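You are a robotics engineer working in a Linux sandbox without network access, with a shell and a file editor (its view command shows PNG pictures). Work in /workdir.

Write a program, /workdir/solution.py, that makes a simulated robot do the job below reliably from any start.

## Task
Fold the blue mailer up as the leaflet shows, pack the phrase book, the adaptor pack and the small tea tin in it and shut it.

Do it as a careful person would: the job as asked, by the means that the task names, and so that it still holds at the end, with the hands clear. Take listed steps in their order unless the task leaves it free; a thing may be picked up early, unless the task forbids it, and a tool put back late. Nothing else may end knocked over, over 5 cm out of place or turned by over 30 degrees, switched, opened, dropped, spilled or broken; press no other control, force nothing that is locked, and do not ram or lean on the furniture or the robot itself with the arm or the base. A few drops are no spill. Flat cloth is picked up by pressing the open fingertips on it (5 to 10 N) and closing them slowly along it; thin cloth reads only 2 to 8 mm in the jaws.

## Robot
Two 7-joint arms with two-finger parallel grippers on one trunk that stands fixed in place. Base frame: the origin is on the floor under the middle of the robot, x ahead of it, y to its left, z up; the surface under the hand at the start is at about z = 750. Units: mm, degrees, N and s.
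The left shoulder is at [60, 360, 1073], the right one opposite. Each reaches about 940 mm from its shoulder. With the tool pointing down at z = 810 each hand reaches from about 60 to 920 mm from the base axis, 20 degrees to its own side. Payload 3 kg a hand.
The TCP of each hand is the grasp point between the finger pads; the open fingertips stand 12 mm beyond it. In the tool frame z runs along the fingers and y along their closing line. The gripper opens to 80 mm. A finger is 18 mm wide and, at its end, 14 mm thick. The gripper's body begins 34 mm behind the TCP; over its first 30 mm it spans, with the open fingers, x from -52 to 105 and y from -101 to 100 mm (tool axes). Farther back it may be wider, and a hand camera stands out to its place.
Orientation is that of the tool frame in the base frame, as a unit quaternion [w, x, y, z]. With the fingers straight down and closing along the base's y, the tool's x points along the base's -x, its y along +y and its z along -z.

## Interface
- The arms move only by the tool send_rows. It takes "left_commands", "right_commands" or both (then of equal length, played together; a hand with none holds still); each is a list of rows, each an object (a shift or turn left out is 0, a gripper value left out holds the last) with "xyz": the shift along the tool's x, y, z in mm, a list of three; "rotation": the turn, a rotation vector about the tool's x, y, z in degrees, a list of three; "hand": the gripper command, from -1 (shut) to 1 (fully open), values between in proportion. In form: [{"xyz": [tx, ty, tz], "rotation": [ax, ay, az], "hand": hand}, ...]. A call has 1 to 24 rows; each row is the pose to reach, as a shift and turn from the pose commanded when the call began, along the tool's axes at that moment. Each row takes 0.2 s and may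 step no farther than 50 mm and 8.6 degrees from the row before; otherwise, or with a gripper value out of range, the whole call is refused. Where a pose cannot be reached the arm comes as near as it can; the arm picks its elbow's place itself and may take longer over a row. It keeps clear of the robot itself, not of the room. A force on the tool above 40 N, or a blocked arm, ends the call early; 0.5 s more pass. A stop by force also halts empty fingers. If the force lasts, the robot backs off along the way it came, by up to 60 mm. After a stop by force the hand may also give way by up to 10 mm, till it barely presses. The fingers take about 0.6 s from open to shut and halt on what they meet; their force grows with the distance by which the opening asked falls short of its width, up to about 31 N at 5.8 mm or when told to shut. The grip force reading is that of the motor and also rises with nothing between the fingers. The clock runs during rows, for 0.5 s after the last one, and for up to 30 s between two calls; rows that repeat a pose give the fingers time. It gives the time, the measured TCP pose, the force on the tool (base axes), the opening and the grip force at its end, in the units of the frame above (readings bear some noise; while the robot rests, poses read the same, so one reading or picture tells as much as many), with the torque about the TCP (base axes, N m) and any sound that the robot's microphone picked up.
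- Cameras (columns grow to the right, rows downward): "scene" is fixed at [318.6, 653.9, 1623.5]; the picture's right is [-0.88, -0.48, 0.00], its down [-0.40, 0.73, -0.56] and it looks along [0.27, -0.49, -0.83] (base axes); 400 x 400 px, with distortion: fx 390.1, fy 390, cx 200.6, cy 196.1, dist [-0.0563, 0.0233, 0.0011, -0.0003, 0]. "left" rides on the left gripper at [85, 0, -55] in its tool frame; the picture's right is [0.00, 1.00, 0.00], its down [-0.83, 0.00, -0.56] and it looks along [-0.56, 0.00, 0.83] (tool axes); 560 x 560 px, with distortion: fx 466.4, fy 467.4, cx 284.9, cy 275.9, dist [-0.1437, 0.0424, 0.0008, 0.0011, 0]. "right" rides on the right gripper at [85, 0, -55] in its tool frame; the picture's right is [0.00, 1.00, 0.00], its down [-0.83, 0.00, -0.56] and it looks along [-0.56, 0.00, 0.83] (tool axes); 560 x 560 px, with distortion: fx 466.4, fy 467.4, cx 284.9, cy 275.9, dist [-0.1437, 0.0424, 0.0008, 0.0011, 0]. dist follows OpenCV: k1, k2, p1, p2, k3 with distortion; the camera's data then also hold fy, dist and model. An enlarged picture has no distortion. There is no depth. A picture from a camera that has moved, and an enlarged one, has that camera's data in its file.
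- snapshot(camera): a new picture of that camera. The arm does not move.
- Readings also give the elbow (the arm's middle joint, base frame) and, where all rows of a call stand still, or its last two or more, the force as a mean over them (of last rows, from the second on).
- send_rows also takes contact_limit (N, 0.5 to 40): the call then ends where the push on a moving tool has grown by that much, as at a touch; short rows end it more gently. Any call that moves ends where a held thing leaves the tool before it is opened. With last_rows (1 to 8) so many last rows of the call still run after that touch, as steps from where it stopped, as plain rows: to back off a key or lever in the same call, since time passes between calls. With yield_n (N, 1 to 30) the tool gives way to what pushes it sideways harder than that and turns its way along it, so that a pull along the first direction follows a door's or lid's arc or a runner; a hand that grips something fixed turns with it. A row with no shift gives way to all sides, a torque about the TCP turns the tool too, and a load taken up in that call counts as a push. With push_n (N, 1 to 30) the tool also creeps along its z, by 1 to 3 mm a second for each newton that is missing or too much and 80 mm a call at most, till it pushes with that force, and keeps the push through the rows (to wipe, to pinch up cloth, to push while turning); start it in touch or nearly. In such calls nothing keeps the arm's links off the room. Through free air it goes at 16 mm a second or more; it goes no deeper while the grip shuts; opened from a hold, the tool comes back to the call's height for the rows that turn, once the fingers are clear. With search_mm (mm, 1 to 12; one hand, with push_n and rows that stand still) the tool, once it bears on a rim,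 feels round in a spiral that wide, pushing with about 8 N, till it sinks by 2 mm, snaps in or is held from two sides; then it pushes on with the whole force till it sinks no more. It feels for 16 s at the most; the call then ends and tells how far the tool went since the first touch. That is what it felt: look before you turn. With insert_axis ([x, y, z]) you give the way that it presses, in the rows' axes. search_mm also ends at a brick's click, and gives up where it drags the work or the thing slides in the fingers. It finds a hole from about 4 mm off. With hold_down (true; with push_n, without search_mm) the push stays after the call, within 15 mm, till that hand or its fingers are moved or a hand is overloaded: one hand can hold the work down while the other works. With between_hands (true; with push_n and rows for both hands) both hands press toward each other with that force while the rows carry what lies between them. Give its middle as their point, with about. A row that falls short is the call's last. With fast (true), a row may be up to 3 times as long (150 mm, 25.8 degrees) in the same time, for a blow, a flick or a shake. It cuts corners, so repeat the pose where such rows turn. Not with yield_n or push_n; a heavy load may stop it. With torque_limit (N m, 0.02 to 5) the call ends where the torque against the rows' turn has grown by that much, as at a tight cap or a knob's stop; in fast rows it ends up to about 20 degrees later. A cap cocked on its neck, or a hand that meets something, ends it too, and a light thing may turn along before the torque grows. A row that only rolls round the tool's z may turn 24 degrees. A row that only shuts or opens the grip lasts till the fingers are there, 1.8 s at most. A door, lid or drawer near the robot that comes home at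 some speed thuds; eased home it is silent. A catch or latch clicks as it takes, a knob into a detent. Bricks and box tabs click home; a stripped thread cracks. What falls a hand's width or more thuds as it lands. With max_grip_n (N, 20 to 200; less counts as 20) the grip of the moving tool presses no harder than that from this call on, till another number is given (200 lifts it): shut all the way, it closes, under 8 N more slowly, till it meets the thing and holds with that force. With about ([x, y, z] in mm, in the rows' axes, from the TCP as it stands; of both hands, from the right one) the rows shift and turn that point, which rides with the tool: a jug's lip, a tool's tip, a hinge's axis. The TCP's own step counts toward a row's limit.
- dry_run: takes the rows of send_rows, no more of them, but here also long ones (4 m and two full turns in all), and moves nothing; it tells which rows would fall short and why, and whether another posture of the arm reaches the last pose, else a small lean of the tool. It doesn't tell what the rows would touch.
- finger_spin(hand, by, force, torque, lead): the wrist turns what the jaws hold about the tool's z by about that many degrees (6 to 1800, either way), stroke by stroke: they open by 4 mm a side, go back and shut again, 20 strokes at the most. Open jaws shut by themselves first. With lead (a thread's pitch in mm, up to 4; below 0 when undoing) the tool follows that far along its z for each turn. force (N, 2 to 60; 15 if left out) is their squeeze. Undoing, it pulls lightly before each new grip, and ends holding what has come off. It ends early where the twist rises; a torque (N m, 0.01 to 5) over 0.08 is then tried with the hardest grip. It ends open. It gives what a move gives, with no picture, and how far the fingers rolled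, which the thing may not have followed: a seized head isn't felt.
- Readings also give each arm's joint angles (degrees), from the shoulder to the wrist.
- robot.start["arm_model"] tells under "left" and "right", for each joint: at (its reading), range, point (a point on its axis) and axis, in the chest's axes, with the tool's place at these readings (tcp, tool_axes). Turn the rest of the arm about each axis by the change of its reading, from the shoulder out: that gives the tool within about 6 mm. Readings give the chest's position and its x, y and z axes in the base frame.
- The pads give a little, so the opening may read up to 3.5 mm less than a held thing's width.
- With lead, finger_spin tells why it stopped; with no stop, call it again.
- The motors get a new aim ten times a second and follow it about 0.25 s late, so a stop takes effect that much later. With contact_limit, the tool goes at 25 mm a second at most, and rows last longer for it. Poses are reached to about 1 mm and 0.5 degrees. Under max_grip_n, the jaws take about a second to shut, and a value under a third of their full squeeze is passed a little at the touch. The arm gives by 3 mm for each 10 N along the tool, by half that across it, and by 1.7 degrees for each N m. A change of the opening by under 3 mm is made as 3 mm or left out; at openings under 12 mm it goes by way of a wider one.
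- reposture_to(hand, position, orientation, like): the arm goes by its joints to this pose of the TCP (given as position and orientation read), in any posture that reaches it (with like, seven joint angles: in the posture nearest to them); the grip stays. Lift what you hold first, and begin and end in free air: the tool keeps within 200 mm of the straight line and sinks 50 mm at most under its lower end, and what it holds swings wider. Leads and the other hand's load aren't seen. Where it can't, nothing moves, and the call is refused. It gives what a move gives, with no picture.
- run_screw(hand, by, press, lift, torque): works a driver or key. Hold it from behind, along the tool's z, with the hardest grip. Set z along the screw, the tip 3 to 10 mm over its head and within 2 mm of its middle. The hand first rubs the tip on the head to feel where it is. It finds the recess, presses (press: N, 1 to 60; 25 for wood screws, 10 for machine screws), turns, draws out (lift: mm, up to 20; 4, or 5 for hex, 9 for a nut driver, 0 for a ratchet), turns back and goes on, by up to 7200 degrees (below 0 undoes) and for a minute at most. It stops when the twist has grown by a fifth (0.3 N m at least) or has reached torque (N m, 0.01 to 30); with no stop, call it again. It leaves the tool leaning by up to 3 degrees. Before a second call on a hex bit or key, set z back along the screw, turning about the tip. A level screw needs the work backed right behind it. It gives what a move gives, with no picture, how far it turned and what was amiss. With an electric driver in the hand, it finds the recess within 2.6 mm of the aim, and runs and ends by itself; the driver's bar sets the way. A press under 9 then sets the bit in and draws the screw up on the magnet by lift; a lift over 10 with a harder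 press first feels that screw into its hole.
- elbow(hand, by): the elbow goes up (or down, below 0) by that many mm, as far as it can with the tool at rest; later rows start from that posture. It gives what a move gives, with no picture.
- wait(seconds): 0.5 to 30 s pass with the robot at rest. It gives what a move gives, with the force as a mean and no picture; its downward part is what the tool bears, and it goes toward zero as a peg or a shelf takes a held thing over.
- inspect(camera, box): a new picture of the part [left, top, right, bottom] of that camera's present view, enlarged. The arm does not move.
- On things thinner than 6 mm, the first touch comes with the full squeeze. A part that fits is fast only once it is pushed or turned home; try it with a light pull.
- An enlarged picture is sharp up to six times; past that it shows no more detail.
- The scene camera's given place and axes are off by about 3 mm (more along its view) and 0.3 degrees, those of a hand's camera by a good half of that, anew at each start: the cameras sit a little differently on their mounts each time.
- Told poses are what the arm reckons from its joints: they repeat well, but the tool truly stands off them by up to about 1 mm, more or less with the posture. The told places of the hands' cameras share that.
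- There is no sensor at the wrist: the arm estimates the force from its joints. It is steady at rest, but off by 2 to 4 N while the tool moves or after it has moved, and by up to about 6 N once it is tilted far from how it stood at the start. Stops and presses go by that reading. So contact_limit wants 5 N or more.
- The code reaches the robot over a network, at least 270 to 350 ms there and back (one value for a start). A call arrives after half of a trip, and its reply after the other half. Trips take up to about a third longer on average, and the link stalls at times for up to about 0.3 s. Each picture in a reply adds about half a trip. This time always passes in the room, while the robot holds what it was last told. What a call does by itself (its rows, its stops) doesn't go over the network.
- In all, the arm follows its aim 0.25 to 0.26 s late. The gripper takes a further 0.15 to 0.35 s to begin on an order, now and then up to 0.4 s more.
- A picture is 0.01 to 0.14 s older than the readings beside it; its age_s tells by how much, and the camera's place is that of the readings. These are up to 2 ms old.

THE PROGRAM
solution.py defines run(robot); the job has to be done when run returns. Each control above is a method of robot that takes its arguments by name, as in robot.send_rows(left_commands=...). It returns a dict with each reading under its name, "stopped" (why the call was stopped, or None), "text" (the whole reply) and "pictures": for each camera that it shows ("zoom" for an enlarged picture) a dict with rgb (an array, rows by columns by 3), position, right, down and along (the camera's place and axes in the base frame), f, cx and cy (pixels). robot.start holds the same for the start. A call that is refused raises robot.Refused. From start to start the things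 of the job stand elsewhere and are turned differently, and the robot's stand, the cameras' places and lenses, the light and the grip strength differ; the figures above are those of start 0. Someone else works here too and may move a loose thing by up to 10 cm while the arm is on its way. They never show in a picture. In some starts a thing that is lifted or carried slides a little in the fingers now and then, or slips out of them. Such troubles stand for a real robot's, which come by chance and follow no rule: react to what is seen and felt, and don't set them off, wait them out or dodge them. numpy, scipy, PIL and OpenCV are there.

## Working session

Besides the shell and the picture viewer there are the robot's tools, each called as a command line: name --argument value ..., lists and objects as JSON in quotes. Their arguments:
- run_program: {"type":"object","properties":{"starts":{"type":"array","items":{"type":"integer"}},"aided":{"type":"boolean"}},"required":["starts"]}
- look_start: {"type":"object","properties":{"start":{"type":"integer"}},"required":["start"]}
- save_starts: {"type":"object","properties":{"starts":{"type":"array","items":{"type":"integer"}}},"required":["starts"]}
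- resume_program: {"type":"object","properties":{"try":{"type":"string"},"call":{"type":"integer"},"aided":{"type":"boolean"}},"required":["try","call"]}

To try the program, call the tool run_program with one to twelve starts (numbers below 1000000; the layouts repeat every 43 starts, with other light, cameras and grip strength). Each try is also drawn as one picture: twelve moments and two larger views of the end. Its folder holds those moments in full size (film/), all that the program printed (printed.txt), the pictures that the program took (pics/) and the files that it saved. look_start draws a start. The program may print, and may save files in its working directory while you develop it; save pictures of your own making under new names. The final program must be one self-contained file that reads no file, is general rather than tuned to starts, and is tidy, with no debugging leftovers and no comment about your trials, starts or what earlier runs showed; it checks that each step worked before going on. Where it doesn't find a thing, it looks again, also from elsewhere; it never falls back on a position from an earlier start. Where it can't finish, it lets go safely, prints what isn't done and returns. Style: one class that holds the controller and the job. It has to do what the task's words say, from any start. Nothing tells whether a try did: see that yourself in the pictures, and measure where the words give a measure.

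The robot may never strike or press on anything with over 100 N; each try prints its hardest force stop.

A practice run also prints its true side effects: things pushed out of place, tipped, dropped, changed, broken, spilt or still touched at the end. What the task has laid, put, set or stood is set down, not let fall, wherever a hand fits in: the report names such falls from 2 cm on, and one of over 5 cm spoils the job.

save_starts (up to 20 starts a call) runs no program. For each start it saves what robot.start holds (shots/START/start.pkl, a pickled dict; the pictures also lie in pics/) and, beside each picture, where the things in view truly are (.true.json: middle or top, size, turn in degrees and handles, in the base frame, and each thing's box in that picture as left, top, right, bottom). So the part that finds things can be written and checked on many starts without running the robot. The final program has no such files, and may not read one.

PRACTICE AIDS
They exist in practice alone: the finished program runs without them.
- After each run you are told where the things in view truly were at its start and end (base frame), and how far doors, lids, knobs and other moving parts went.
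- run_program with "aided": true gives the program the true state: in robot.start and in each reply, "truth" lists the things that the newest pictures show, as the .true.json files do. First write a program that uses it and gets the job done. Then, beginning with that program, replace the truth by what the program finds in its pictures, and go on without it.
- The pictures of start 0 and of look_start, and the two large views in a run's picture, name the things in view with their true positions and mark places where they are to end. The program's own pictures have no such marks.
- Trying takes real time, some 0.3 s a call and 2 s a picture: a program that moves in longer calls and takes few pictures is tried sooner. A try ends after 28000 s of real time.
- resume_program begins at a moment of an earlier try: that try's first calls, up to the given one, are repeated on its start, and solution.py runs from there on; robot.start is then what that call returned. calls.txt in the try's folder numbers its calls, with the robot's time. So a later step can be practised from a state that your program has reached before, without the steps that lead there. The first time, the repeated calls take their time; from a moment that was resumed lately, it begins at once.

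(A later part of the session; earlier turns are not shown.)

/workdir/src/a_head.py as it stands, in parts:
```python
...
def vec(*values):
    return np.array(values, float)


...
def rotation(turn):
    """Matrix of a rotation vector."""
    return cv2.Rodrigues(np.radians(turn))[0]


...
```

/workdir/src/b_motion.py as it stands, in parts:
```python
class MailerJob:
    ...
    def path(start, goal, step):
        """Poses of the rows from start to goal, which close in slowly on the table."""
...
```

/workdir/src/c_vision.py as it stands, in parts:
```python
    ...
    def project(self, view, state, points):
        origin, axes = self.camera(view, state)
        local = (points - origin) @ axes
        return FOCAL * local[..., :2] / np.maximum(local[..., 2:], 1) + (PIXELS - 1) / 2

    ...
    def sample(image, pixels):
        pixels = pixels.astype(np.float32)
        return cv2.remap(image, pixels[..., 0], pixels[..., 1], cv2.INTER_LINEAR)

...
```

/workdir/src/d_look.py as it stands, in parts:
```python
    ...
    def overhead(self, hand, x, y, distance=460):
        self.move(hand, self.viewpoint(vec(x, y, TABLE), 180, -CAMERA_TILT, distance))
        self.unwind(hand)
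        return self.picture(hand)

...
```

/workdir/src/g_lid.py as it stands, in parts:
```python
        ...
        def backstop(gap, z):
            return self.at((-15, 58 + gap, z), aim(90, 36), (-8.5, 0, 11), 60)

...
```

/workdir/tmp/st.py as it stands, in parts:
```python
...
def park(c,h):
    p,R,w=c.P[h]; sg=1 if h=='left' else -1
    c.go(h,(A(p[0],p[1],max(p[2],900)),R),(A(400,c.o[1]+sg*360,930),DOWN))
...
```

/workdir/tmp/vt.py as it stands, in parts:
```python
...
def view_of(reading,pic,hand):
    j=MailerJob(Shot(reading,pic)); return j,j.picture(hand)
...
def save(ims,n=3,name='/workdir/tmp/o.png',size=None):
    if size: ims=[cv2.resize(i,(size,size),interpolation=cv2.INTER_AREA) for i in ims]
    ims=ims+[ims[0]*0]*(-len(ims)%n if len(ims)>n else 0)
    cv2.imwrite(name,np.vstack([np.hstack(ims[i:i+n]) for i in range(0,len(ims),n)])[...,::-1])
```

View /workdir/tmp/o.png

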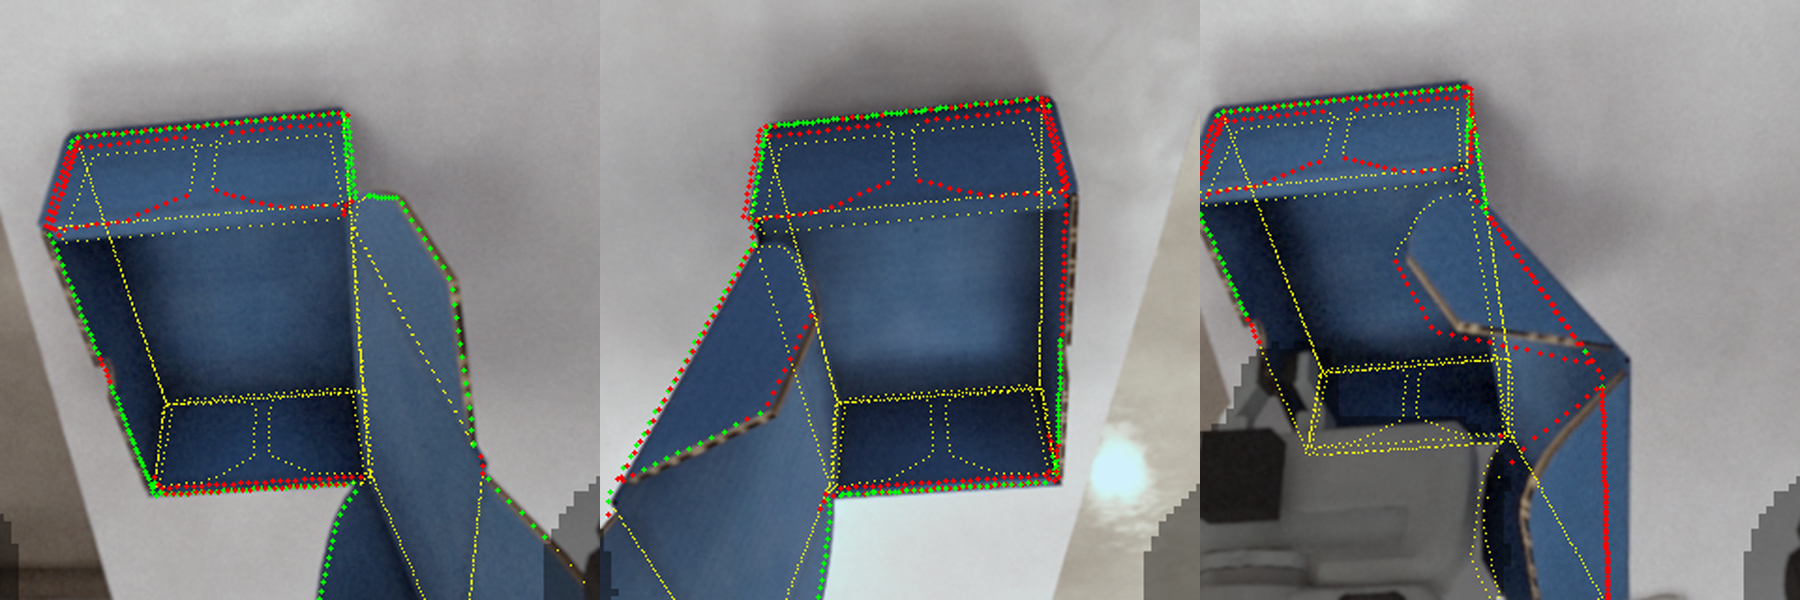

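```bash
cd /workdir; cat > tmp/h1.py <<'E'
def HOOK(j):
    T=j.robot.T
    j.park('left')
    v=j.overhead('right',590,-260,480)
    for n in ('phrase book','adaptor pack','small tea tin'):
        if n in T:
            c=T[n]['centre']; j.overhead('right',c[0],c[1],240)
E
python tmp/mk.py hook=tmp/h1.py; python - <<'E'
import json,glob,collections
c=collections.Counter()
for f in glob.glob('/workdir/shots/*/pics/*.true.json'):
    T=json.load(open(f)); T=T if isinstance(T,list) else T.get('things',T)
    for t in T:
        if 'mailer' not in t['name']: c[t['name'],tuple(t.get('size',()))]+=1
print(c)
E
sed -n '/^def pack/,/^def [a-z]*(c/p' tmp/st.py | head -30
```

```text
Counter({('phrase book', (52.0, 78.0, 16.0)): 90, ('adaptor pack', (40.0, 62.0, 18.0)): 90, ('small tea tin', (48.0, 48.0, 17.0)): 90, ('gift tray', (130.0, 280.0, 9.0)): 60, ('leaflet', (420.0, 193.0, 265.0)): 18, ('yellow plug', (14.0, 14.0, 70.0)): 9, ('blue plug', (14.0, 14.0, 70.0)): 6})
def pack(c,name,x,z,tilt,h='right'):
    t=c.T[name]; wd=t['size'][0]; p=A(*t['centre'][:2],t['foot_top_z'][0]+16); az=(t['yaw']+90-150)%180+150; R=rz(az)@np.diag([1.,-1,-1])
    c.go(h,(p+A(0,0,120),R),(p+A(0,0,25),R),w=wd+20); c.go(h,(p,R),step=6); c.grip(h,0,'grip',max_grip_n=20)
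    R2=c.tool(-90,0,tilt); P=lambda dz:c.at(x,-4,z+dz+wd/2*abs(sin(tilt)),R2,(0,0,16))
    c.go(h,(p+A(0,0,30),R),(p+A(0,0,90),R),c.at(200,-20,95,c.tool(-90),(0,0,16)),c.at(x,-10,85,c.tool(-90),(0,0,16)),P(55),tag='over')
    c.go(h,P(12),step=10); c.go(h,P(.5),step=3,tag='set'); c.grip(h,wd+8,'open'); p,R,w=P(0); c.go(h,(p-R[:,2]*75,R),step=15,tag='out'); c.go(h,c.at(200,-20,110,c.tool(-90)))
def wedge(c,apex,a,m,n,half,lam,r,w,clear,flip=-1):
```

run_program --starts '[1,4,9,12,20,25]' --aided true

```text
start 1: the program ran to its end; ended at 14 s after 10 calls; force stops 0; side effects: none; picture: runs/085_start1/film.png
truly, at the start (base frame, mm): blue mailer middle [365.0, 106.0, 751.0], turned -79.0 degrees; phrase book middle [593.0, -183.0, 762.0], turned -59.0 degrees; blue mailer inside top [369.0, 107.0, 753.0], turned -79.0 degrees; adaptor pack middle [508.0, -228.0, 763.0], turned -66.0 degrees; small tea tin middle [436.0, -266.0, 762.0], turned -62.0 degrees; blue mailer tuck flap middle [610.0, 155.0, 751.0], turned to -0.0 degrees (shut 90.0, open 0.0); blue mailer left lid wing middle [512.0, 241.0, 751.0], turned to 0.0 degrees (shut 90.0, open 0.0); blue mailer lid middle [532.0, 139.0, 751.0], turned to -0.0 degrees (shut 90.0, open 0.0); gift tray middle [524.0, -219.0, 754.0], turned -62.0 degrees; leaflet middle [835.0, 245.0, 883.0], turned -85.0 degrees; blue mailer back wall middle [449.0, 123.0, 751.0], turned to -0.0 degrees (shut 90.0, open 0.0); blue mailer left back ear middle [425.0, 235.0, 751.0], turned to 0.0 degrees (shut 90.0, open 0.0); blue mailer right lid wing middle [553.0, 38.0, 751.0], turned to 0.0 degrees (shut 90.0, open 0.0); blue mailer right back ear middle [471.0, 10.0, 751.0], turned to 0.0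 degrees (shut 90.0, open 0.0); blue mailer left outer wall middle [341.0, 226.0, 751.0], turned to -0.0 degrees (shut 90.0, open 0.0); blue mailer left wall top middle [335.0, 258.0, 751.0], turned to 0.0 degrees (shut 90.0, open 0.0)
truly, at the end (base frame, mm): blue mailer middle [365.0, 106.0, 751.0], turned -79.0 degrees; phrase book middle [593.0, -183.0, 762.0], turned -59.0 degrees; blue mailer inside top [369.0, 107.0, 753.0], turned -79.0 degrees; adaptor pack middle [508.0, -228.0, 763.0], turned -66.0 degrees; small tea tin middle [436.0, -266.0, 762.0], turned -62.0 degrees; gift tray middle [524.0, -219.0, 754.0], turned -62.0 degrees; blue mailer right inner wall middle [402.0, -77.0, 751.0], turned to 0.0 degrees (shut 90.0, open 0.0); blue mailer right wall top middle [396.0, -46.0, 751.0], turned to 0.0 degrees (shut 90.0, open 0.0); blue mailer right outer wall middle [390.0, -14.0, 751.0], turned to -0.0 degrees (shut 90.0, open 0.0); blue mailer right back ear middle [471.0, 10.0, 751.0], turned to 0.0 degrees (shut 90.0, open 0.0); blue mailer right front ear middle [306.0, -23.0, 751.0], turned to -0.0 degrees (shut 90.0, open 0.0); blue mailer right lid wing middle [553.0, 38.0, 751.0], turned to 0.0 degrees (shut 90.0, open 0.0); yellow lead middle [853.0, -235.0, 757.0]; blue mailer back wall middle [449.0, 123.0, 751.0], turned to -0.0 degrees (shut 90.0, open 0.0); blue mailer front wall middle [282.0, 89.0, 751.0], turned to 0.0 degrees (shut 90.0, open 0.0); blue mailer left inner wall middle [329.0, 289.0, 751.0], turned to 0.0 degrees (shut 90.0, open 0.0)
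truly, parts that move: blue mailer tuck flap turns from 90 (shut) to 0 (open) degrees: -0 at the start, -0 to -0 on the way, -0 at the end; blue mailer left lid wing turns from 90 (shut) to 0 (open) degrees: 0 at the start, 0 to 0 on the way, 0 at the end; blue mailer lid turns from 90 (shut) to 0 (open) degrees: -0 at the start, -0 to -0 on the way, -0 at the end; blue mailer back wall turns from 90 (shut) to 0 (open) degrees: -0 at the start, -0 to -0 on the way, -0 at the end; blue mailer left back ear turns from 90 (shut) to 0 (open) degrees: 0 at the start, 0 to 0 on the way, 0 at the end; blue mailer right lid wing turns from 90 (shut) to 0 (open) degrees: 0 at the start, 0 to 0 on the way, 0 at the end; blue mailer right back ear turns from 90 (shut) to 0 (open) degrees: 0 at the start, 0 to 0 on the way, 0 at the end; blue mailer left outer wall turns from 90 (shut) to 0 (open) degrees: -0 at the start, -0 to -0 on the way, -0 at the end
calls 10 time 13.1

start 4: the program crashed; ended at 14 s after 9 calls; force stops 0; side effects: none; picture: runs/085_start4/film.png
truly, at the start (base frame, mm): blue mailer middle [571.0, 254.0, 751.0], turned -128.0 degrees; phrase book middle [611.0, -235.0, 762.0], turned 60.0 degrees; blue mailer inside top [574.0, 252.0, 753.0], turned -128.0 degrees; adaptor pack middle [691.0, -287.0, 763.0], turned 53.0 degrees; small tea tin middle [760.0, -332.0, 762.0], turned 57.0 degrees; blue mailer right outer wall middle [495.0, 158.0, 751.0], turned to -0.0 degrees (shut 90.0, open 0.0); blue mailer back wall middle [638.0, 201.0, 751.0], turned to -0.0 degrees (shut 90.0, open 0.0); blue mailer right back ear middle [566.0, 112.0, 751.0], turned to 0.0 degrees (shut 90.0, open 0.0); blue mailer right wall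 top middle [475.0, 133.0, 751.0], turned to 0.0 degrees (shut 90.0, open 0.0); blue mailer front wall middle [504.0, 307.0, 751.0], turned to 0.0 degrees (shut 90.0, open 0.0); blue mailer right front ear middle [434.0, 216.0, 751.0], turned to -0.0 degrees (shut 90.0, open 0.0); blue mailer right inner wall middle [456.0, 108.0, 751.0], turned to 0.0 degrees (shut 90.0, open 0.0); blue mailer lid middle [704.0, 150.0, 751.0], turned to -0.0 degrees (shut 90.0, open 0.0); blue mailer right lid wing middle [641.0, 68.0, 751.0], turned to 0.0 degrees (shut 90.0, open 0.0); blue mailer left outer wall middle [647.0, 351.0, 751.0], turned to -0.0 degrees (shut 90.0, open 0.0); blue mailer left back ear middle [708.0, 293.0, 751.0], turned to 0.0 degrees (shut 90.0, open 0.0)
truly, at the end (base frame, mm): blue mailer middle [571.0, 254.0, 751.0], turned -128.0 degrees; phrase book middle [611.0, -235.0, 762.0], turned 60.0 degrees; blue mailer inside top [574.0, 252.0, 753.0], turned -128.0 degrees; adaptor pack middle [691.0, -287.0, 763.0], turned 53.0 degrees; small tea tin middle [760.0, -332.0, 762.0], turned 57.0 degrees; gift tray middle [676.0, -277.0, 754.0], turned 57.0 degrees; yellow lead middle [953.0, -235.0, 757.0]; blue lead middle [987.0, -265.0, 757.0]; grey lead middle [1021.0, -245.0, 757.0]; lead tray middle [1038.0, -255.0, 754.0], turned -90.0 degrees; green lead middle [1055.0, -280.0, 757.0]; grey plug middle [1021.0, -455.0, 761.0], turned 178.0 degrees; yellow plug middle [953.0, -25.0, 762.0], turned 89.0 degrees; blue plug middle [987.0, -55.0, 761.0], turned 2.0 degrees; blue mailer left front ear middle [576.0, 397.0, 751.0], turned to -0.0 degrees (shut 90.0, open 0.0); white lead middle [1089.0, -230.0, 757.0]
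truly, parts that move: blue mailer right outer wall turns from 90 (shut) to 0 (open) degrees: -0 at the start, -0 to -0 on the way, -0 at the end; blue mailer back wall turns from 90 (shut) to 0 (open) degrees: -0 at the start, -0 to -0 on the way, -0 at the end; blue mailer right back ear turns from 90 (shut) to 0 (open) degrees: 0 at the start, 0 to 0 on the way, 0 at the end; blue mailer right wall top turns from 90 (shut) to 0 (open) degrees: 0 at the start, 0 to 0 on the way, 0 at the end; blue mailer front wall turns from 90 (shut) to 0 (open) degrees: 0 at the start, 0 to 0 on the way, 0 at the end; blue mailer right front ear turns from 90 (shut) to 0 (open) degrees: -0 at the start, -0 to -0 on the way, -0 at the end; blue mailer right inner wall turns from 90 (shut) to 0 (open) degrees: 0 at the start, 0 to 0 on the way, 0 at the end; blue mailer lid turns from 90 (shut) to 0 (open) degrees: -0 at the start, -0 to -0 on the way, -0 at the end
calls 9 time 13.6
Traceback (most recent call last):
  File "solution.py", line 1320, in run
    HOOK(job) if HOOK else job.run()
    ~~~~^^^^^
  File "solution.py", line 1215, in HOOK
    c=T[n]['centre']; j.overhead('right',c[0],c[1],240)
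                      ~~~~~~~~~~^^^^^^^^^^^^^^^^^^^^^^^
  File "solution.py", line 510, in overhead
    self.move(hand, self.viewpoint(vec(x, y, TABLE), 180, -CAMERA_TILT, distance))
    ~~~~~~~~~^^^^^^^^^^^^^^^^^^^^^^^^^^^^^^^^^^^^^^^^^^^^^^^^^^^^^^^^^^^^^^^^^^^^^
  File "solution.py", line 254, in move
    self.move_both({hand: way}, **options)
    ~~~~~~~~~~~~~~^^^^^^^^^^^^^^^^^^^^^^^^
  File "solution.py", line 242, in move_both
    raise RuntimeError(stopped or 'a pose is out of reach')
RuntimeError: a pose is out of reach

start 9: the program ran to its end; ended at 15 s after 10 calls; force stops 0; side effects: none; picture: runs/085_start9/film.png
truly, at the start (base frame, mm): blue mailer middle [545.0, 54.0, 751.0], turned -33.0 degrees; phrase book middle [600.0, -215.0, 762.0], turned 17.0 degrees; blue mailer inside top [548.0, 57.0, 753.0], turned -33.0 degrees; adaptor pack middle [624.0, -308.0, 763.0], turned 10.0 degrees; small tea tin middle [645.0, -387.0, 762.0], turned 14.0 degrees; gift tray middle [620.0, -290.0, 754.0], turned 14.0 degrees; blue mailer back wall middle [592.0, 126.0, 751.0], turned to -0.0 degrees (shut 90.0, open 0.0); blue mailer lid middle [637.0, 196.0, 751.0], turned to -0.0 degrees (shut 90.0, open 0.0); blue mailer left lid wing middle [551.0, 253.0, 751.0], turned to 0.0 degrees (shut 90.0, open 0.0); blue mailer left back ear middle [495.0, 187.0, 751.0], turned to 0.0 degrees (shut 90.0, open 0.0); blue mailer right lid wing middle [725.0, 141.0, 751.0], turned to 0.0 degrees (shut 90.0, open 0.0); blue mailer right back ear middle [688.0, 62.0, 751.0], turned to 0.0 degrees (shut 90.0, open 0.0); blue mailer tuck flap middle [681.0, 263.0, 751.0], turned to -0.0 degrees (shut 90.0, open 0.0); blue mailer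 left outer wall middle [442.0, 120.0, 751.0], turned to -0.0 degrees (shut 90.0, open 0.0); blue mailer right front ear middle [596.0, -79.0, 751.0], turned to -0.0 degrees (shut 90.0, open 0.0); blue mailer right outer wall middle [648.0, -13.0, 751.0], turned to -0.0 degrees (shut 90.0, open 0.0)
truly, at the end (base frame, mm): blue mailer middle [545.0, 54.0, 751.0], turned -33.0 degrees; phrase book middle [600.0, -215.0, 762.0], turned 17.0 degrees; blue mailer inside top [548.0, 57.0, 753.0], turned -33.0 degrees; adaptor pack middle [624.0, -308.0, 763.0], turned 10.0 degrees; small tea tin middle [645.0, -387.0, 762.0], turned 14.0 degrees; gift tray middle [620.0, -290.0, 754.0], turned 14.0 degrees; yellow lead middle [953.0, -285.0, 757.0]; blue lead middle [987.0, -315.0, 757.0]; blue mailer right front ear middle [596.0, -79.0, 751.0], turned to -0.0 degrees (shut 90.0, open 0.0); blue mailer right inner wall middle [702.0, -48.0, 751.0], turned to 0.0 degrees (shut 90.0, open 0.0); grey lead middle [1021.0, -295.0, 757.0]; blue mailer right wall top middle [676.0, -30.0, 751.0], turned to 0.0 degrees (shut 90.0, open 0.0); lead tray middle [1038.0, -305.0, 754.0], turned -90.0 degrees; green lead middle [1055.0, -330.0, 757.0]; blue mailer right outer wall middle [648.0, -13.0, 751.0], turned to -0.0 degrees (shut 90.0, open 0.0); yellow plug middle [953.0, -75.0, 762.0], turned 89.0 degrees
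truly, parts that move: blue mailer back wall turns from 90 (shut) to 0 (open) degrees: -0 at the start, -0 to -0 on the way, -0 at the end; blue mailer lid turns from 90 (shut) to 0 (open) degrees: -0 at the start, -0 to -0 on the way, -0 at the end; blue mailer left lid wing turns from 90 (shut) to 0 (open) degrees: 0 at the start, 0 to 0 on the way, 0 at the end; blue mailer left back ear turns from 90 (shut) to 0 (open) degrees: 0 at the start, 0 to 0 on the way, 0 at the end; blue mailer right lid wing turns from 90 (shut) to 0 (open) degrees: 0 at the start, 0 to 0 on the way, 0 at the end; blue mailer right back ear turns from 90 (shut) to 0 (open) degrees: 0 at the start, 0 to 0 on the way, 0 at the end; blue mailer tuck flap turns from 90 (shut) to 0 (open) degrees: -0 at the start, -0 to -0 on the way, -0 at the end; blue mailer left outer wall turns from 90 (shut) to 0 (open) degrees: -0 at the start, -0 to -0 on the way, -0 at the end
calls 10 time 14.4

start 12: the program ran to its end; ended at 13 s after 9 calls; force stops 0; side effects: none; picture: runs/085_start12/film.png
truly, at the start (base frame, mm): blue mailer middle [433.0, 8.0, 751.0], turned -74.0 degrees; phrase book middle [461.0, -296.0, 762.0], turned 118.0 degrees; blue mailer inside top [437.0, 9.0, 753.0], turned -74.0 degrees; adaptor pack middle [548.0, -256.0, 763.0], turned 111.0 degrees; small tea tin middle [622.0, -222.0, 762.0], turned 115.0 degrees; leaflet middle [803.0, 187.0, 883.0], turned -86.0 degrees; blue mailer tuck flap middle [674.0, 75.0, 751.0], turned to -0.0 degrees (shut 90.0, open 0.0); blue mailer lid middle [597.0, 53.0, 751.0], turned to -0.0 degrees (shut 90.0, open 0.0); blue mailer right lid wing middle [625.0, -46.0, 751.0], turned to 0.0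 degrees (shut 90.0, open 0.0); blue mailer left lid wing middle [570.0, 153.0, 751.0], turned to 0.0 degrees (shut 90.0, open 0.0); blue mailer back wall middle [516.0, 31.0, 751.0], turned to -0.0 degrees (shut 90.0, open 0.0); blue mailer right back ear middle [545.0, -80.0, 751.0], turned to 0.0 degrees (shut 90.0, open 0.0); yellow plug middle [853.0, -75.0, 762.0], turned 89.0 degrees; blue mailer left back ear middle [484.0, 141.0, 751.0], turned to 0.0 degrees (shut 90.0, open 0.0); gift tray middle [531.0, -263.0, 754.0], turned 115.0 degrees; blue plug middle [887.0, -105.0, 761.0], turned 2.0 degrees
truly, at the end (base frame, mm): blue mailer middle [433.0, 8.0, 751.0], turned -74.0 degrees; phrase book middle [461.0, -296.0, 762.0], turned 118.0 degrees; blue mailer inside top [437.0, 9.0, 753.0], turned -74.0 degrees; adaptor pack middle [548.0, -256.0, 763.0], turned 111.0 degrees; small tea tin middle [622.0, -222.0, 762.0], turned 115.0 degrees; gift tray middle [531.0, -263.0, 754.0], turned 115.0 degrees; blue mailer right lid wing middle [625.0, -46.0, 751.0], turned to 0.0 degrees (shut 90.0, open 0.0); blue mailer right back ear middle [545.0, -80.0, 751.0], turned to 0.0 degrees (shut 90.0, open 0.0); blue mailer right inner wall middle [483.0, -172.0, 751.0], turned to 0.0 degrees (shut 90.0, open 0.0); yellow lead middle [853.0, -285.0, 757.0]; blue mailer right wall top middle [475.0, -141.0, 751.0], turned to 0.0 degrees (shut 90.0, open 0.0); blue mailer right outer wall middle [466.0, -110.0, 751.0], turned to -0.0 degrees (shut 90.0, open 0.0); yellow plug middle [853.0, -75.0, 762.0], turned 89.0 degrees; blue lead middle [887.0, -315.0, 757.0]; blue plug middle [887.0, -105.0, 761.0], turned 2.0 degrees; grey lead middle [921.0, -295.0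, 757.0]
truly, parts that move: blue mailer tuck flap turns from 90 (shut) to 0 (open) degrees: -0 at the start, -0 to -0 on the way, -0 at the end; blue mailer lid turns from 90 (shut) to 0 (open) degrees: -0 at the start, -0 to -0 on the way, -0 at the end; blue mailer right lid wing turns from 90 (shut) to 0 (open) degrees: 0 at the start, 0 to 0 on the way, 0 at the end; blue mailer left lid wing turns from 90 (shut) to 0 (open) degrees: 0 at the start, 0 to 0 on the way, 0 at the end; blue mailer back wall turns from 90 (shut) to 0 (open) degrees: -0 at the start, -0 to -0 on the way, -0 at the end; blue mailer right back ear turns from 90 (shut) to 0 (open) degrees: 0 at the start, 0 to 0 on the way, 0 at the end; blue mailer left back ear turns from 90 (shut) to 0 (open) degrees: 0 at the start, 0 to 0 on the way, 0 at the end; blue mailer right inner wall turns from 90 (shut) to 0 (open) degrees: 0 at the start, 0 to 0 on the way, 0 at the end
calls 9 time 12.3

start 20: the program crashed; ended at 11 s after 7 calls; force stops 0; side effects: none; picture: runs/085_start20/film.png
truly, at the start (base frame, mm): blue mailer middle [605.0, 35.0, 751.0], turned -94.0 degrees; phrase book middle [617.0, -301.0, 762.0], turned 107.0 degrees; blue mailer inside top [609.0, 35.0, 753.0], turned -94.0 degrees; adaptor pack middle [710.0, -278.0, 763.0], turned 100.0 degrees; small tea tin middle [789.0, -258.0, 762.0], turned 104.0 degrees; blue mailer left front ear middle [529.0, 156.0, 751.0], turned to -0.0 degrees (shut 90.0, open 0.0); blue mailer left outer wall middle [614.0, 157.0, 751.0], turned to -0.0 degrees (shut 90.0, open 0.0); blue mailer left wall top middle [616.0, 190.0, 751.0], turned to 0.0 degrees (shut 90.0, open 0.0); blue mailer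 left inner wall middle [619.0, 221.0, 751.0], turned to 0.0 degrees (shut 90.0, open 0.0); blue mailer front wall middle [520.0, 41.0, 751.0], turned to 0.0 degrees (shut 90.0, open 0.0); blue mailer left back ear middle [697.0, 143.0, 751.0], turned to 0.0 degrees (shut 90.0, open 0.0); blue mailer back wall middle [690.0, 29.0, 751.0], turned to -0.0 degrees (shut 90.0, open 0.0); blue mailer left lid wing middle [782.0, 125.0, 751.0], turned to 0.0 degrees (shut 90.0, open 0.0); blue mailer right front ear middle [512.0, -73.0, 751.0], turned to -0.0 degrees (shut 90.0, open 0.0); blue mailer right outer wall middle [596.0, -87.0, 751.0], turned to -0.0 degrees (shut 90.0, open 0.0); blue mailer lid middle [774.0, 22.0, 751.0], turned to -0.0 degrees (shut 90.0, open 0.0)
truly, at the end (base frame, mm): blue mailer middle [605.0, 35.0, 751.0], turned -94.0 degrees; phrase book middle [617.0, -301.0, 762.0], turned 107.0 degrees; blue mailer inside top [609.0, 35.0, 753.0], turned -94.0 degrees; adaptor pack middle [710.0, -278.0, 763.0], turned 100.0 degrees; small tea tin middle [789.0, -258.0, 762.0], turned 104.0 degrees; gift tray middle [692.0, -282.0, 754.0], turned 104.0 degrees; blue mailer right inner wall middle [591.0, -151.0, 751.0], turned to 0.0 degrees (shut 90.0, open 0.0); blue mailer right back ear middle [680.0, -86.0, 751.0], turned to 0.0 degrees (shut 90.0, open 0.0); blue mailer right lid wing middle [767.0, -81.0, 751.0], turned to 0.0 degrees (shut 90.0, open 0.0); blue mailer right wall top middle [593.0, -119.0, 751.0], turned to 0.0 degrees (shut 90.0, open 0.0); blue mailer right outer wall middle [596.0, -87.0, 751.0], turned to -0.0 degrees (shut 90.0, open 0.0); blue mailer right front ear middle [512.0, -73.0, 751.0], turned to -0.0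 degrees (shut 90.0, open 0.0); yellow plug middle [1003.0, -125.0, 762.0], turned 89.0 degrees; blue mailer lid middle [774.0, 22.0, 751.0], turned to -0.0 degrees (shut 90.0, open 0.0); blue mailer back wall middle [690.0, 29.0, 751.0], turned to -0.0 degrees (shut 90.0, open 0.0); blue mailer tuck flap middle [854.0, 17.0, 751.0], turned to -0.0 degrees (shut 90.0, open 0.0)
truly, parts that move: blue mailer left front ear turns from 90 (shut) to 0 (open) degrees: -0 at the start, -0 to -0 on the way, -0 at the end; blue mailer left outer wall turns from 90 (shut) to 0 (open) degrees: -0 at the start, -0 to -0 on the way, -0 at the end; blue mailer left wall top turns from 90 (shut) to 0 (open) degrees: 0 at the start, 0 to 0 on the way, 0 at the end; blue mailer left inner wall turns from 90 (shut) to 0 (open) degrees: 0 at the start, 0 to 0 on the way, 0 at the end; blue mailer front wall turns from 90 (shut) to 0 (open) degrees: 0 at the start, 0 to 0 on the way, 0 at the end; blue mailer left back ear turns from 90 (shut) to 0 (open) degrees: 0 at the start, 0 to 0 on the way, 0 at the end; blue mailer back wall turns from 90 (shut) to 0 (open) degrees: -0 at the start, -0 to -0 on the way, -0 at the end; blue mailer left lid wing turns from 90 (shut) to 0 (open) degrees: 0 at the start, 0 to 0 on the way, 0 at the end
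calls 7 time 10.9
Traceback (most recent call last):
  File "solution.py", line 1320, in run
    HOOK(job) if HOOK else job.run()
    ~~~~^^^^^
  File "solution.py", line 1215, in HOOK
    c=T[n]['centre']; j.overhead('right',c[0],c[1],240)
                      ~~~~~~~~~~^^^^^^^^^^^^^^^^^^^^^^^
  File "solution.py", line 510, in overhead
    self.move(hand, self.viewpoint(vec(x, y, TABLE), 180, -CAMERA_TILT, distance))
    ~~~~~~~~~^^^^^^^^^^^^^^^^^^^^^^^^^^^^^^^^^^^^^^^^^^^^^^^^^^^^^^^^^^^^^^^^^^^^^
  File "solution.py", line 254, in move
    self.move_both({hand: way}, **options)
    ~~~~~~~~~~~~~~^^^^^^^^^^^^^^^^^^^^^^^^
  File "solution.py", line 242, in move_both
    raise RuntimeError(stopped or 'a pose is out of reach')
RuntimeError: a pose is out of reach

start 25: the program ran to its end; ended at 14 s after 10 calls; force stops 0; side effects: none; picture: runs/085_start25/film.png
truly, at the start (base frame, mm): blue mailer middle [461.0, 116.0, 751.0], turned 27.0 degrees; phrase book middle [449.0, -221.0, 762.0], turned 59.0 degrees; blue mailer inside top [459.0, 120.0, 753.0], turned 27.0 degrees; adaptor pack middle [529.0, -275.0, 763.0], turned 52.0 degrees; small tea tin middle [597.0, -321.0, 762.0], turned 56.0 degrees; leaflet middle [787.0, 275.0, 883.0], turned -76.0 degrees; gift tray middle [514.0, -265.0, 754.0], turned 56.0 degrees; blue mailer right wall top middle [598.0, 187.0, 751.0], turned to 0.0 degrees (shut 90.0, open 0.0); blue mailer right inner wall middle [627.0, 202.0, 751.0], turned to 0.0 degrees (shut 90.0, open 0.0); blue mailer right outer wall middle [570.0, 173.0, 751.0], turned to -0.0 degrees (shut 90.0, open 0.0); blue mailer right front ear middle [602.0, 94.0, 751.0], turned to -0.0 degrees (shut 90.0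, open 0.0); blue mailer right back ear middle [524.0, 244.0, 751.0], turned to 0.0 degrees (shut 90.0, open 0.0); blue mailer front wall middle [500.0, 40.0, 751.0], turned to 0.0 degrees (shut 90.0, open 0.0); blue mailer back wall middle [421.0, 192.0, 751.0], turned to -0.0 degrees (shut 90.0, open 0.0); blue mailer right lid wing middle [474.0, 315.0, 751.0], turned to 0.0 degrees (shut 90.0, open 0.0); blue mailer lid middle [383.0, 266.0, 751.0], turned to -0.0 degrees (shut 90.0, open 0.0)
truly, at the end (base frame, mm): blue mailer middle [461.0, 116.0, 751.0], turned 27.0 degrees; phrase book middle [449.0, -221.0, 762.0], turned 59.0 degrees; blue mailer inside top [459.0, 120.0, 753.0], turned 27.0 degrees; adaptor pack middle [529.0, -275.0, 763.0], turned 52.0 degrees; small tea tin middle [597.0, -321.0, 762.0], turned 56.0 degrees; gift tray middle [514.0, -265.0, 754.0], turned 56.0 degrees; yellow lead middle [853.0, -235.0, 757.0]; blue lead middle [887.0, -265.0, 757.0]; grey lead middle [921.0, -245.0, 757.0]; lead tray middle [938.0, -255.0, 754.0], turned -90.0 degrees; green lead middle [955.0, -280.0, 757.0]; green plug middle [955.0, -490.0, 762.0], turned 85.0 degrees; blue plug middle [887.0, -55.0, 761.0], turned 2.0 degrees; yellow plug middle [853.0, -25.0, 762.0], turned 89.0 degrees; white lead middle [989.0, -230.0, 757.0]; blue mailer tuck flap middle [346.0, 337.0, 751.0], turned to -0.0 degrees (shut 90.0, open 0.0)
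truly, parts that move: blue mailer right wall top turns from 90 (shut) to 0 (open) degrees: 0 at the start, 0 to 0 on the way, 0 at the end; blue mailer right inner wall turns from 90 (shut) to 0 (open) degrees: 0 at the start, 0 to 0 on the way, 0 at the end; blue mailer right outer wall turns from 90 (shut) to 0 (open) degrees: -0 at the start, -0 to -0 on the way, -0 at the end; blue mailer right front ear turns from 90 (shut) to 0 (open) degrees: -0 at the start, -0 to -0 on the way, -0 at the end; blue mailer right back ear turns from 90 (shut) to 0 (open) degrees: 0 at the start, 0 to 0 on the way, 0 at the end; blue mailer front wall turns from 90 (shut) to 0 (open) degrees: 0 at the start, 0 to 0 on the way, 0 at the end; blue mailer back wall turns from 90 (shut) to 0 (open) degrees: -0 at the start, -0 to -0 on the way, -0 at the end; blue mailer right lid wing turns from 90 (shut) to 0 (open) degrees: 0 at the start, 0 to 0 on the way, 0 at the end
calls 10 time 13.0
```

```bash
cd /workdir; cat > tmp/t1.py <<'E'
import sys; sys.path.insert(0,'/workdir/tmp')
from vt import *
ims=[]
for st,k in ((1,0),(4,0),(9,0),(1,2),(4,2),(9,3),(12,1),(20,1),(25,2)):
    f=sorted(glob.glob(f'/workdir/runs/085_start{st}/pic*.pkl'))[k]
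    P=pickle.load(open(f,'rb')); j,v=view_of(P['reading'],P['pic'],P['hand'])
    ims.append(np.clip(v.rgb**.8*200,0,255).astype(np.uint8))
save(ims,3,size=480)
E
python tmp/t1.py
```

```text
(no output)
```

View /workdir/tmp/o.png

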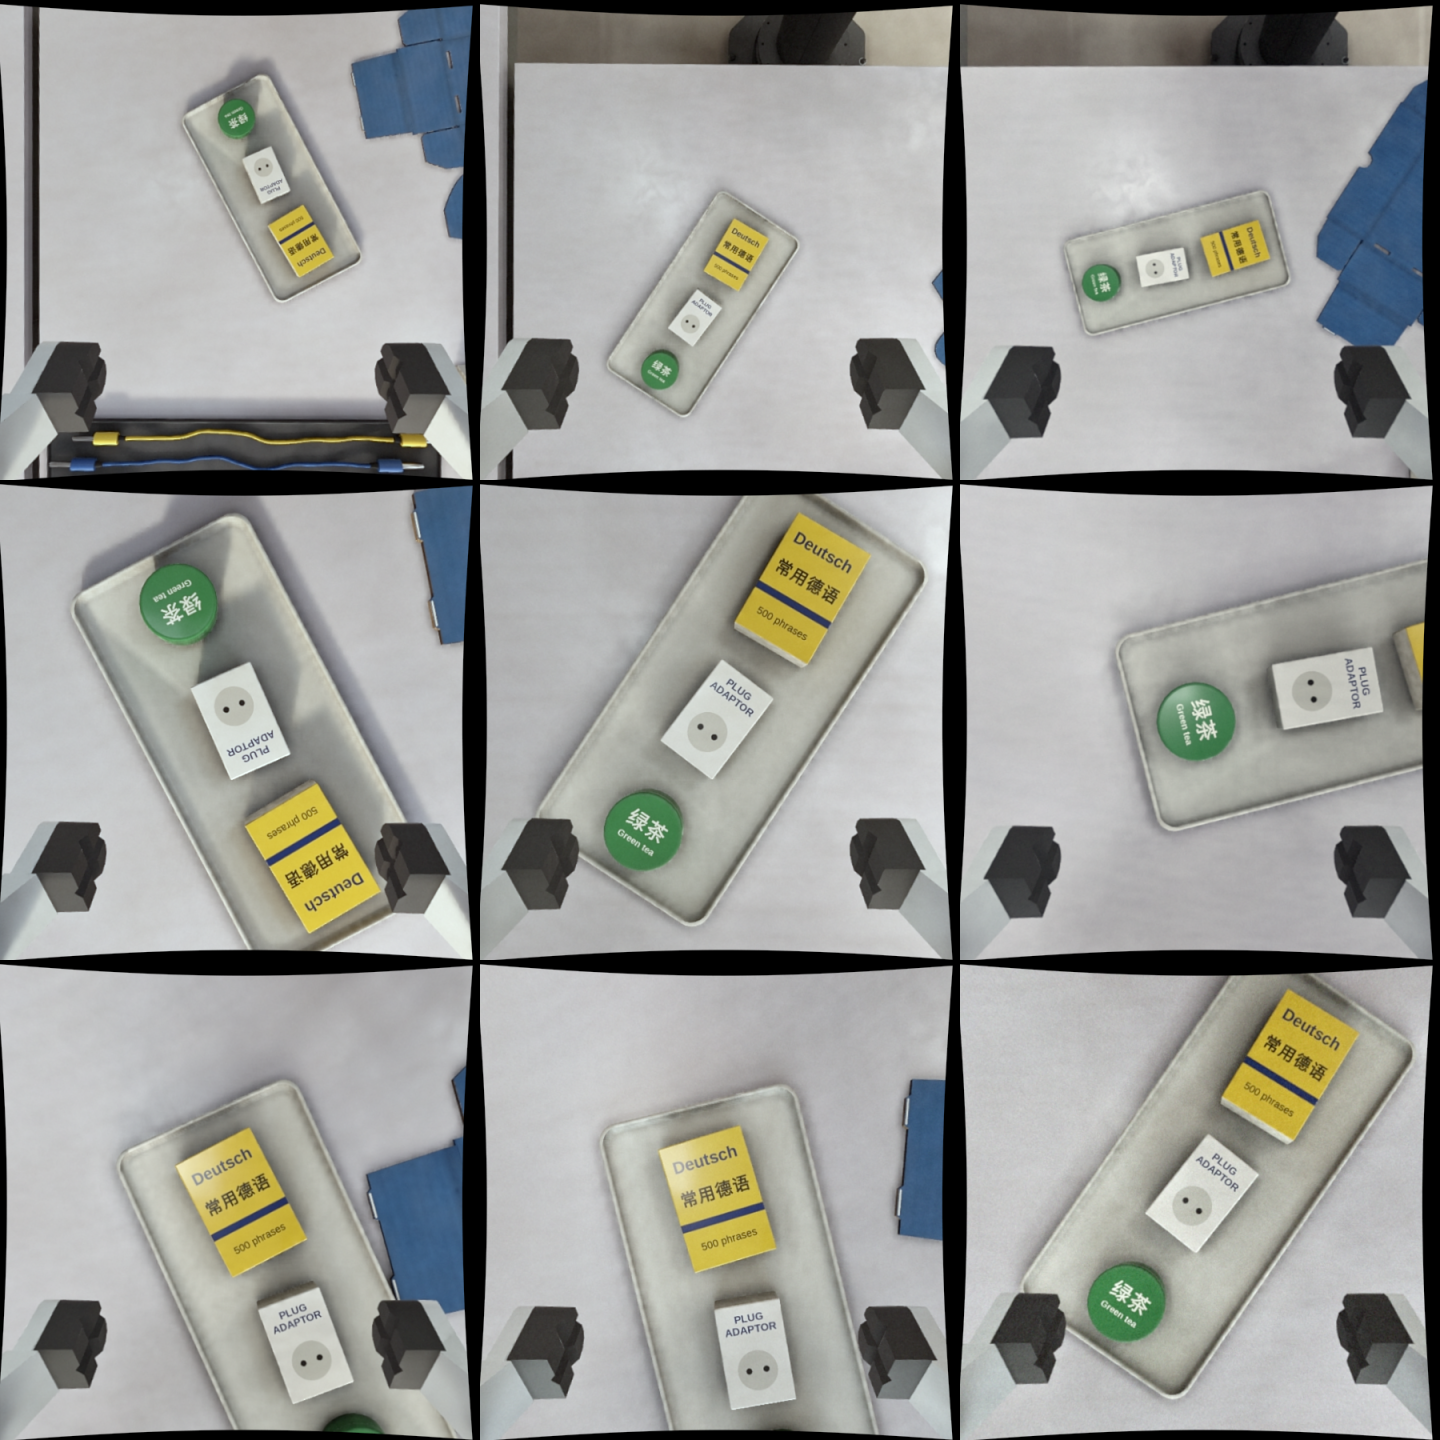

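```bash
cd /workdir
cat > tmp/t1.py <<'E'
import sys; sys.path.insert(0,'/workdir/tmp')
from vt import *
ims=[]
for name,h in (('adaptor pack',18),('phrase book',16),('small tea tin',17)):
  acc=[]
  for f in sorted(glob.glob(f'/workdir/runs/085_*/pic*.pkl')):
    P=pickle.load(open(f,'rb')); j,v=view_of(P['reading'],P['pic'],P['hand']); t=P['truth'].get(name)
    if not t or np.hypot(*(v.origin[:2]-t['centre'][:2]))>20 or v.origin[2]>1050: continue
    g=np.arange(-200,200)/4; a,b=np.meshgrid(g,g); R=rotation(Z*t['yaw'])
    p=np.dstack([a,-b,0*a])@R.T+vec(*t['centre'][:2],754+h)
    acc.append(j.sample(v.rgb,j.project(v,j.state,p)))
  for a in acc[1:]:
    s=cv2.phaseCorrelate(np.float64(acc[0][...,1]),np.float64(a[...,1]))[0]; print(name,np.round(np.array(s)/4,1),end=' ')
  print(np.round(np.median(acc,0)[130:150,150:250].reshape(-1,3).mean(0),2))
  im=np.clip(np.median(acc,0)*200,0,255).astype(np.uint8); im[::40,::4]=(255,0,0); im[::4,::40]=(255,0,0); ims.append(im)
  if h==18: m=np.median(acc,0)[...,1]; print(np.round(m[70:330:8,150:250].mean(1),2)); print(np.round(m[236:244,110:290:4].mean(0),2))
save(ims,3)
E
python tmp/t1.py
```

```text
adaptor pack [-0.6  1.7] adaptor pack [-1.4 -1. ] adaptor pack [-1.5  2.6] adaptor pack [2.5 2. ] [0.89 0.92 0.92]
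[0.54 0.51 1.1  1.09 1.08 0.9  1.03 1.02 0.9  0.9  1.01 1.09 1.1  1.1
 1.1  1.1  1.01 0.98 0.97 0.96 0.95 0.87 0.95 0.96 0.98 1.   1.04 1.09
 1.12 1.12 1.12 1.1  0.66]
[0.39 0.53 0.69 1.09 1.11 1.12 1.11 1.11 1.11 1.1  1.03 0.97 0.95 0.95
 0.94 0.91 0.73 0.67 0.92 0.9  0.95 0.94 0.93 0.93 0.93 0.91 0.79 0.59
 0.81 0.77 0.93 0.93 0.93 0.95 1.   1.1  1.11 1.11 1.12 1.12 1.13 1.06
 0.62 0.61 0.65]
phrase book [-1.1  1.1] phrase book [-1.3  1.4] phrase book [-1.1 -0.7] phrase book [-1.8  1.7] phrase book [2.3 2.2] [1.04 0.91 0.26]
small tea tin [-1.1  1.5] small tea tin [2.  7.2] small tea tin [1.4 1.9] [0.25 0.56 0.3 ]
```

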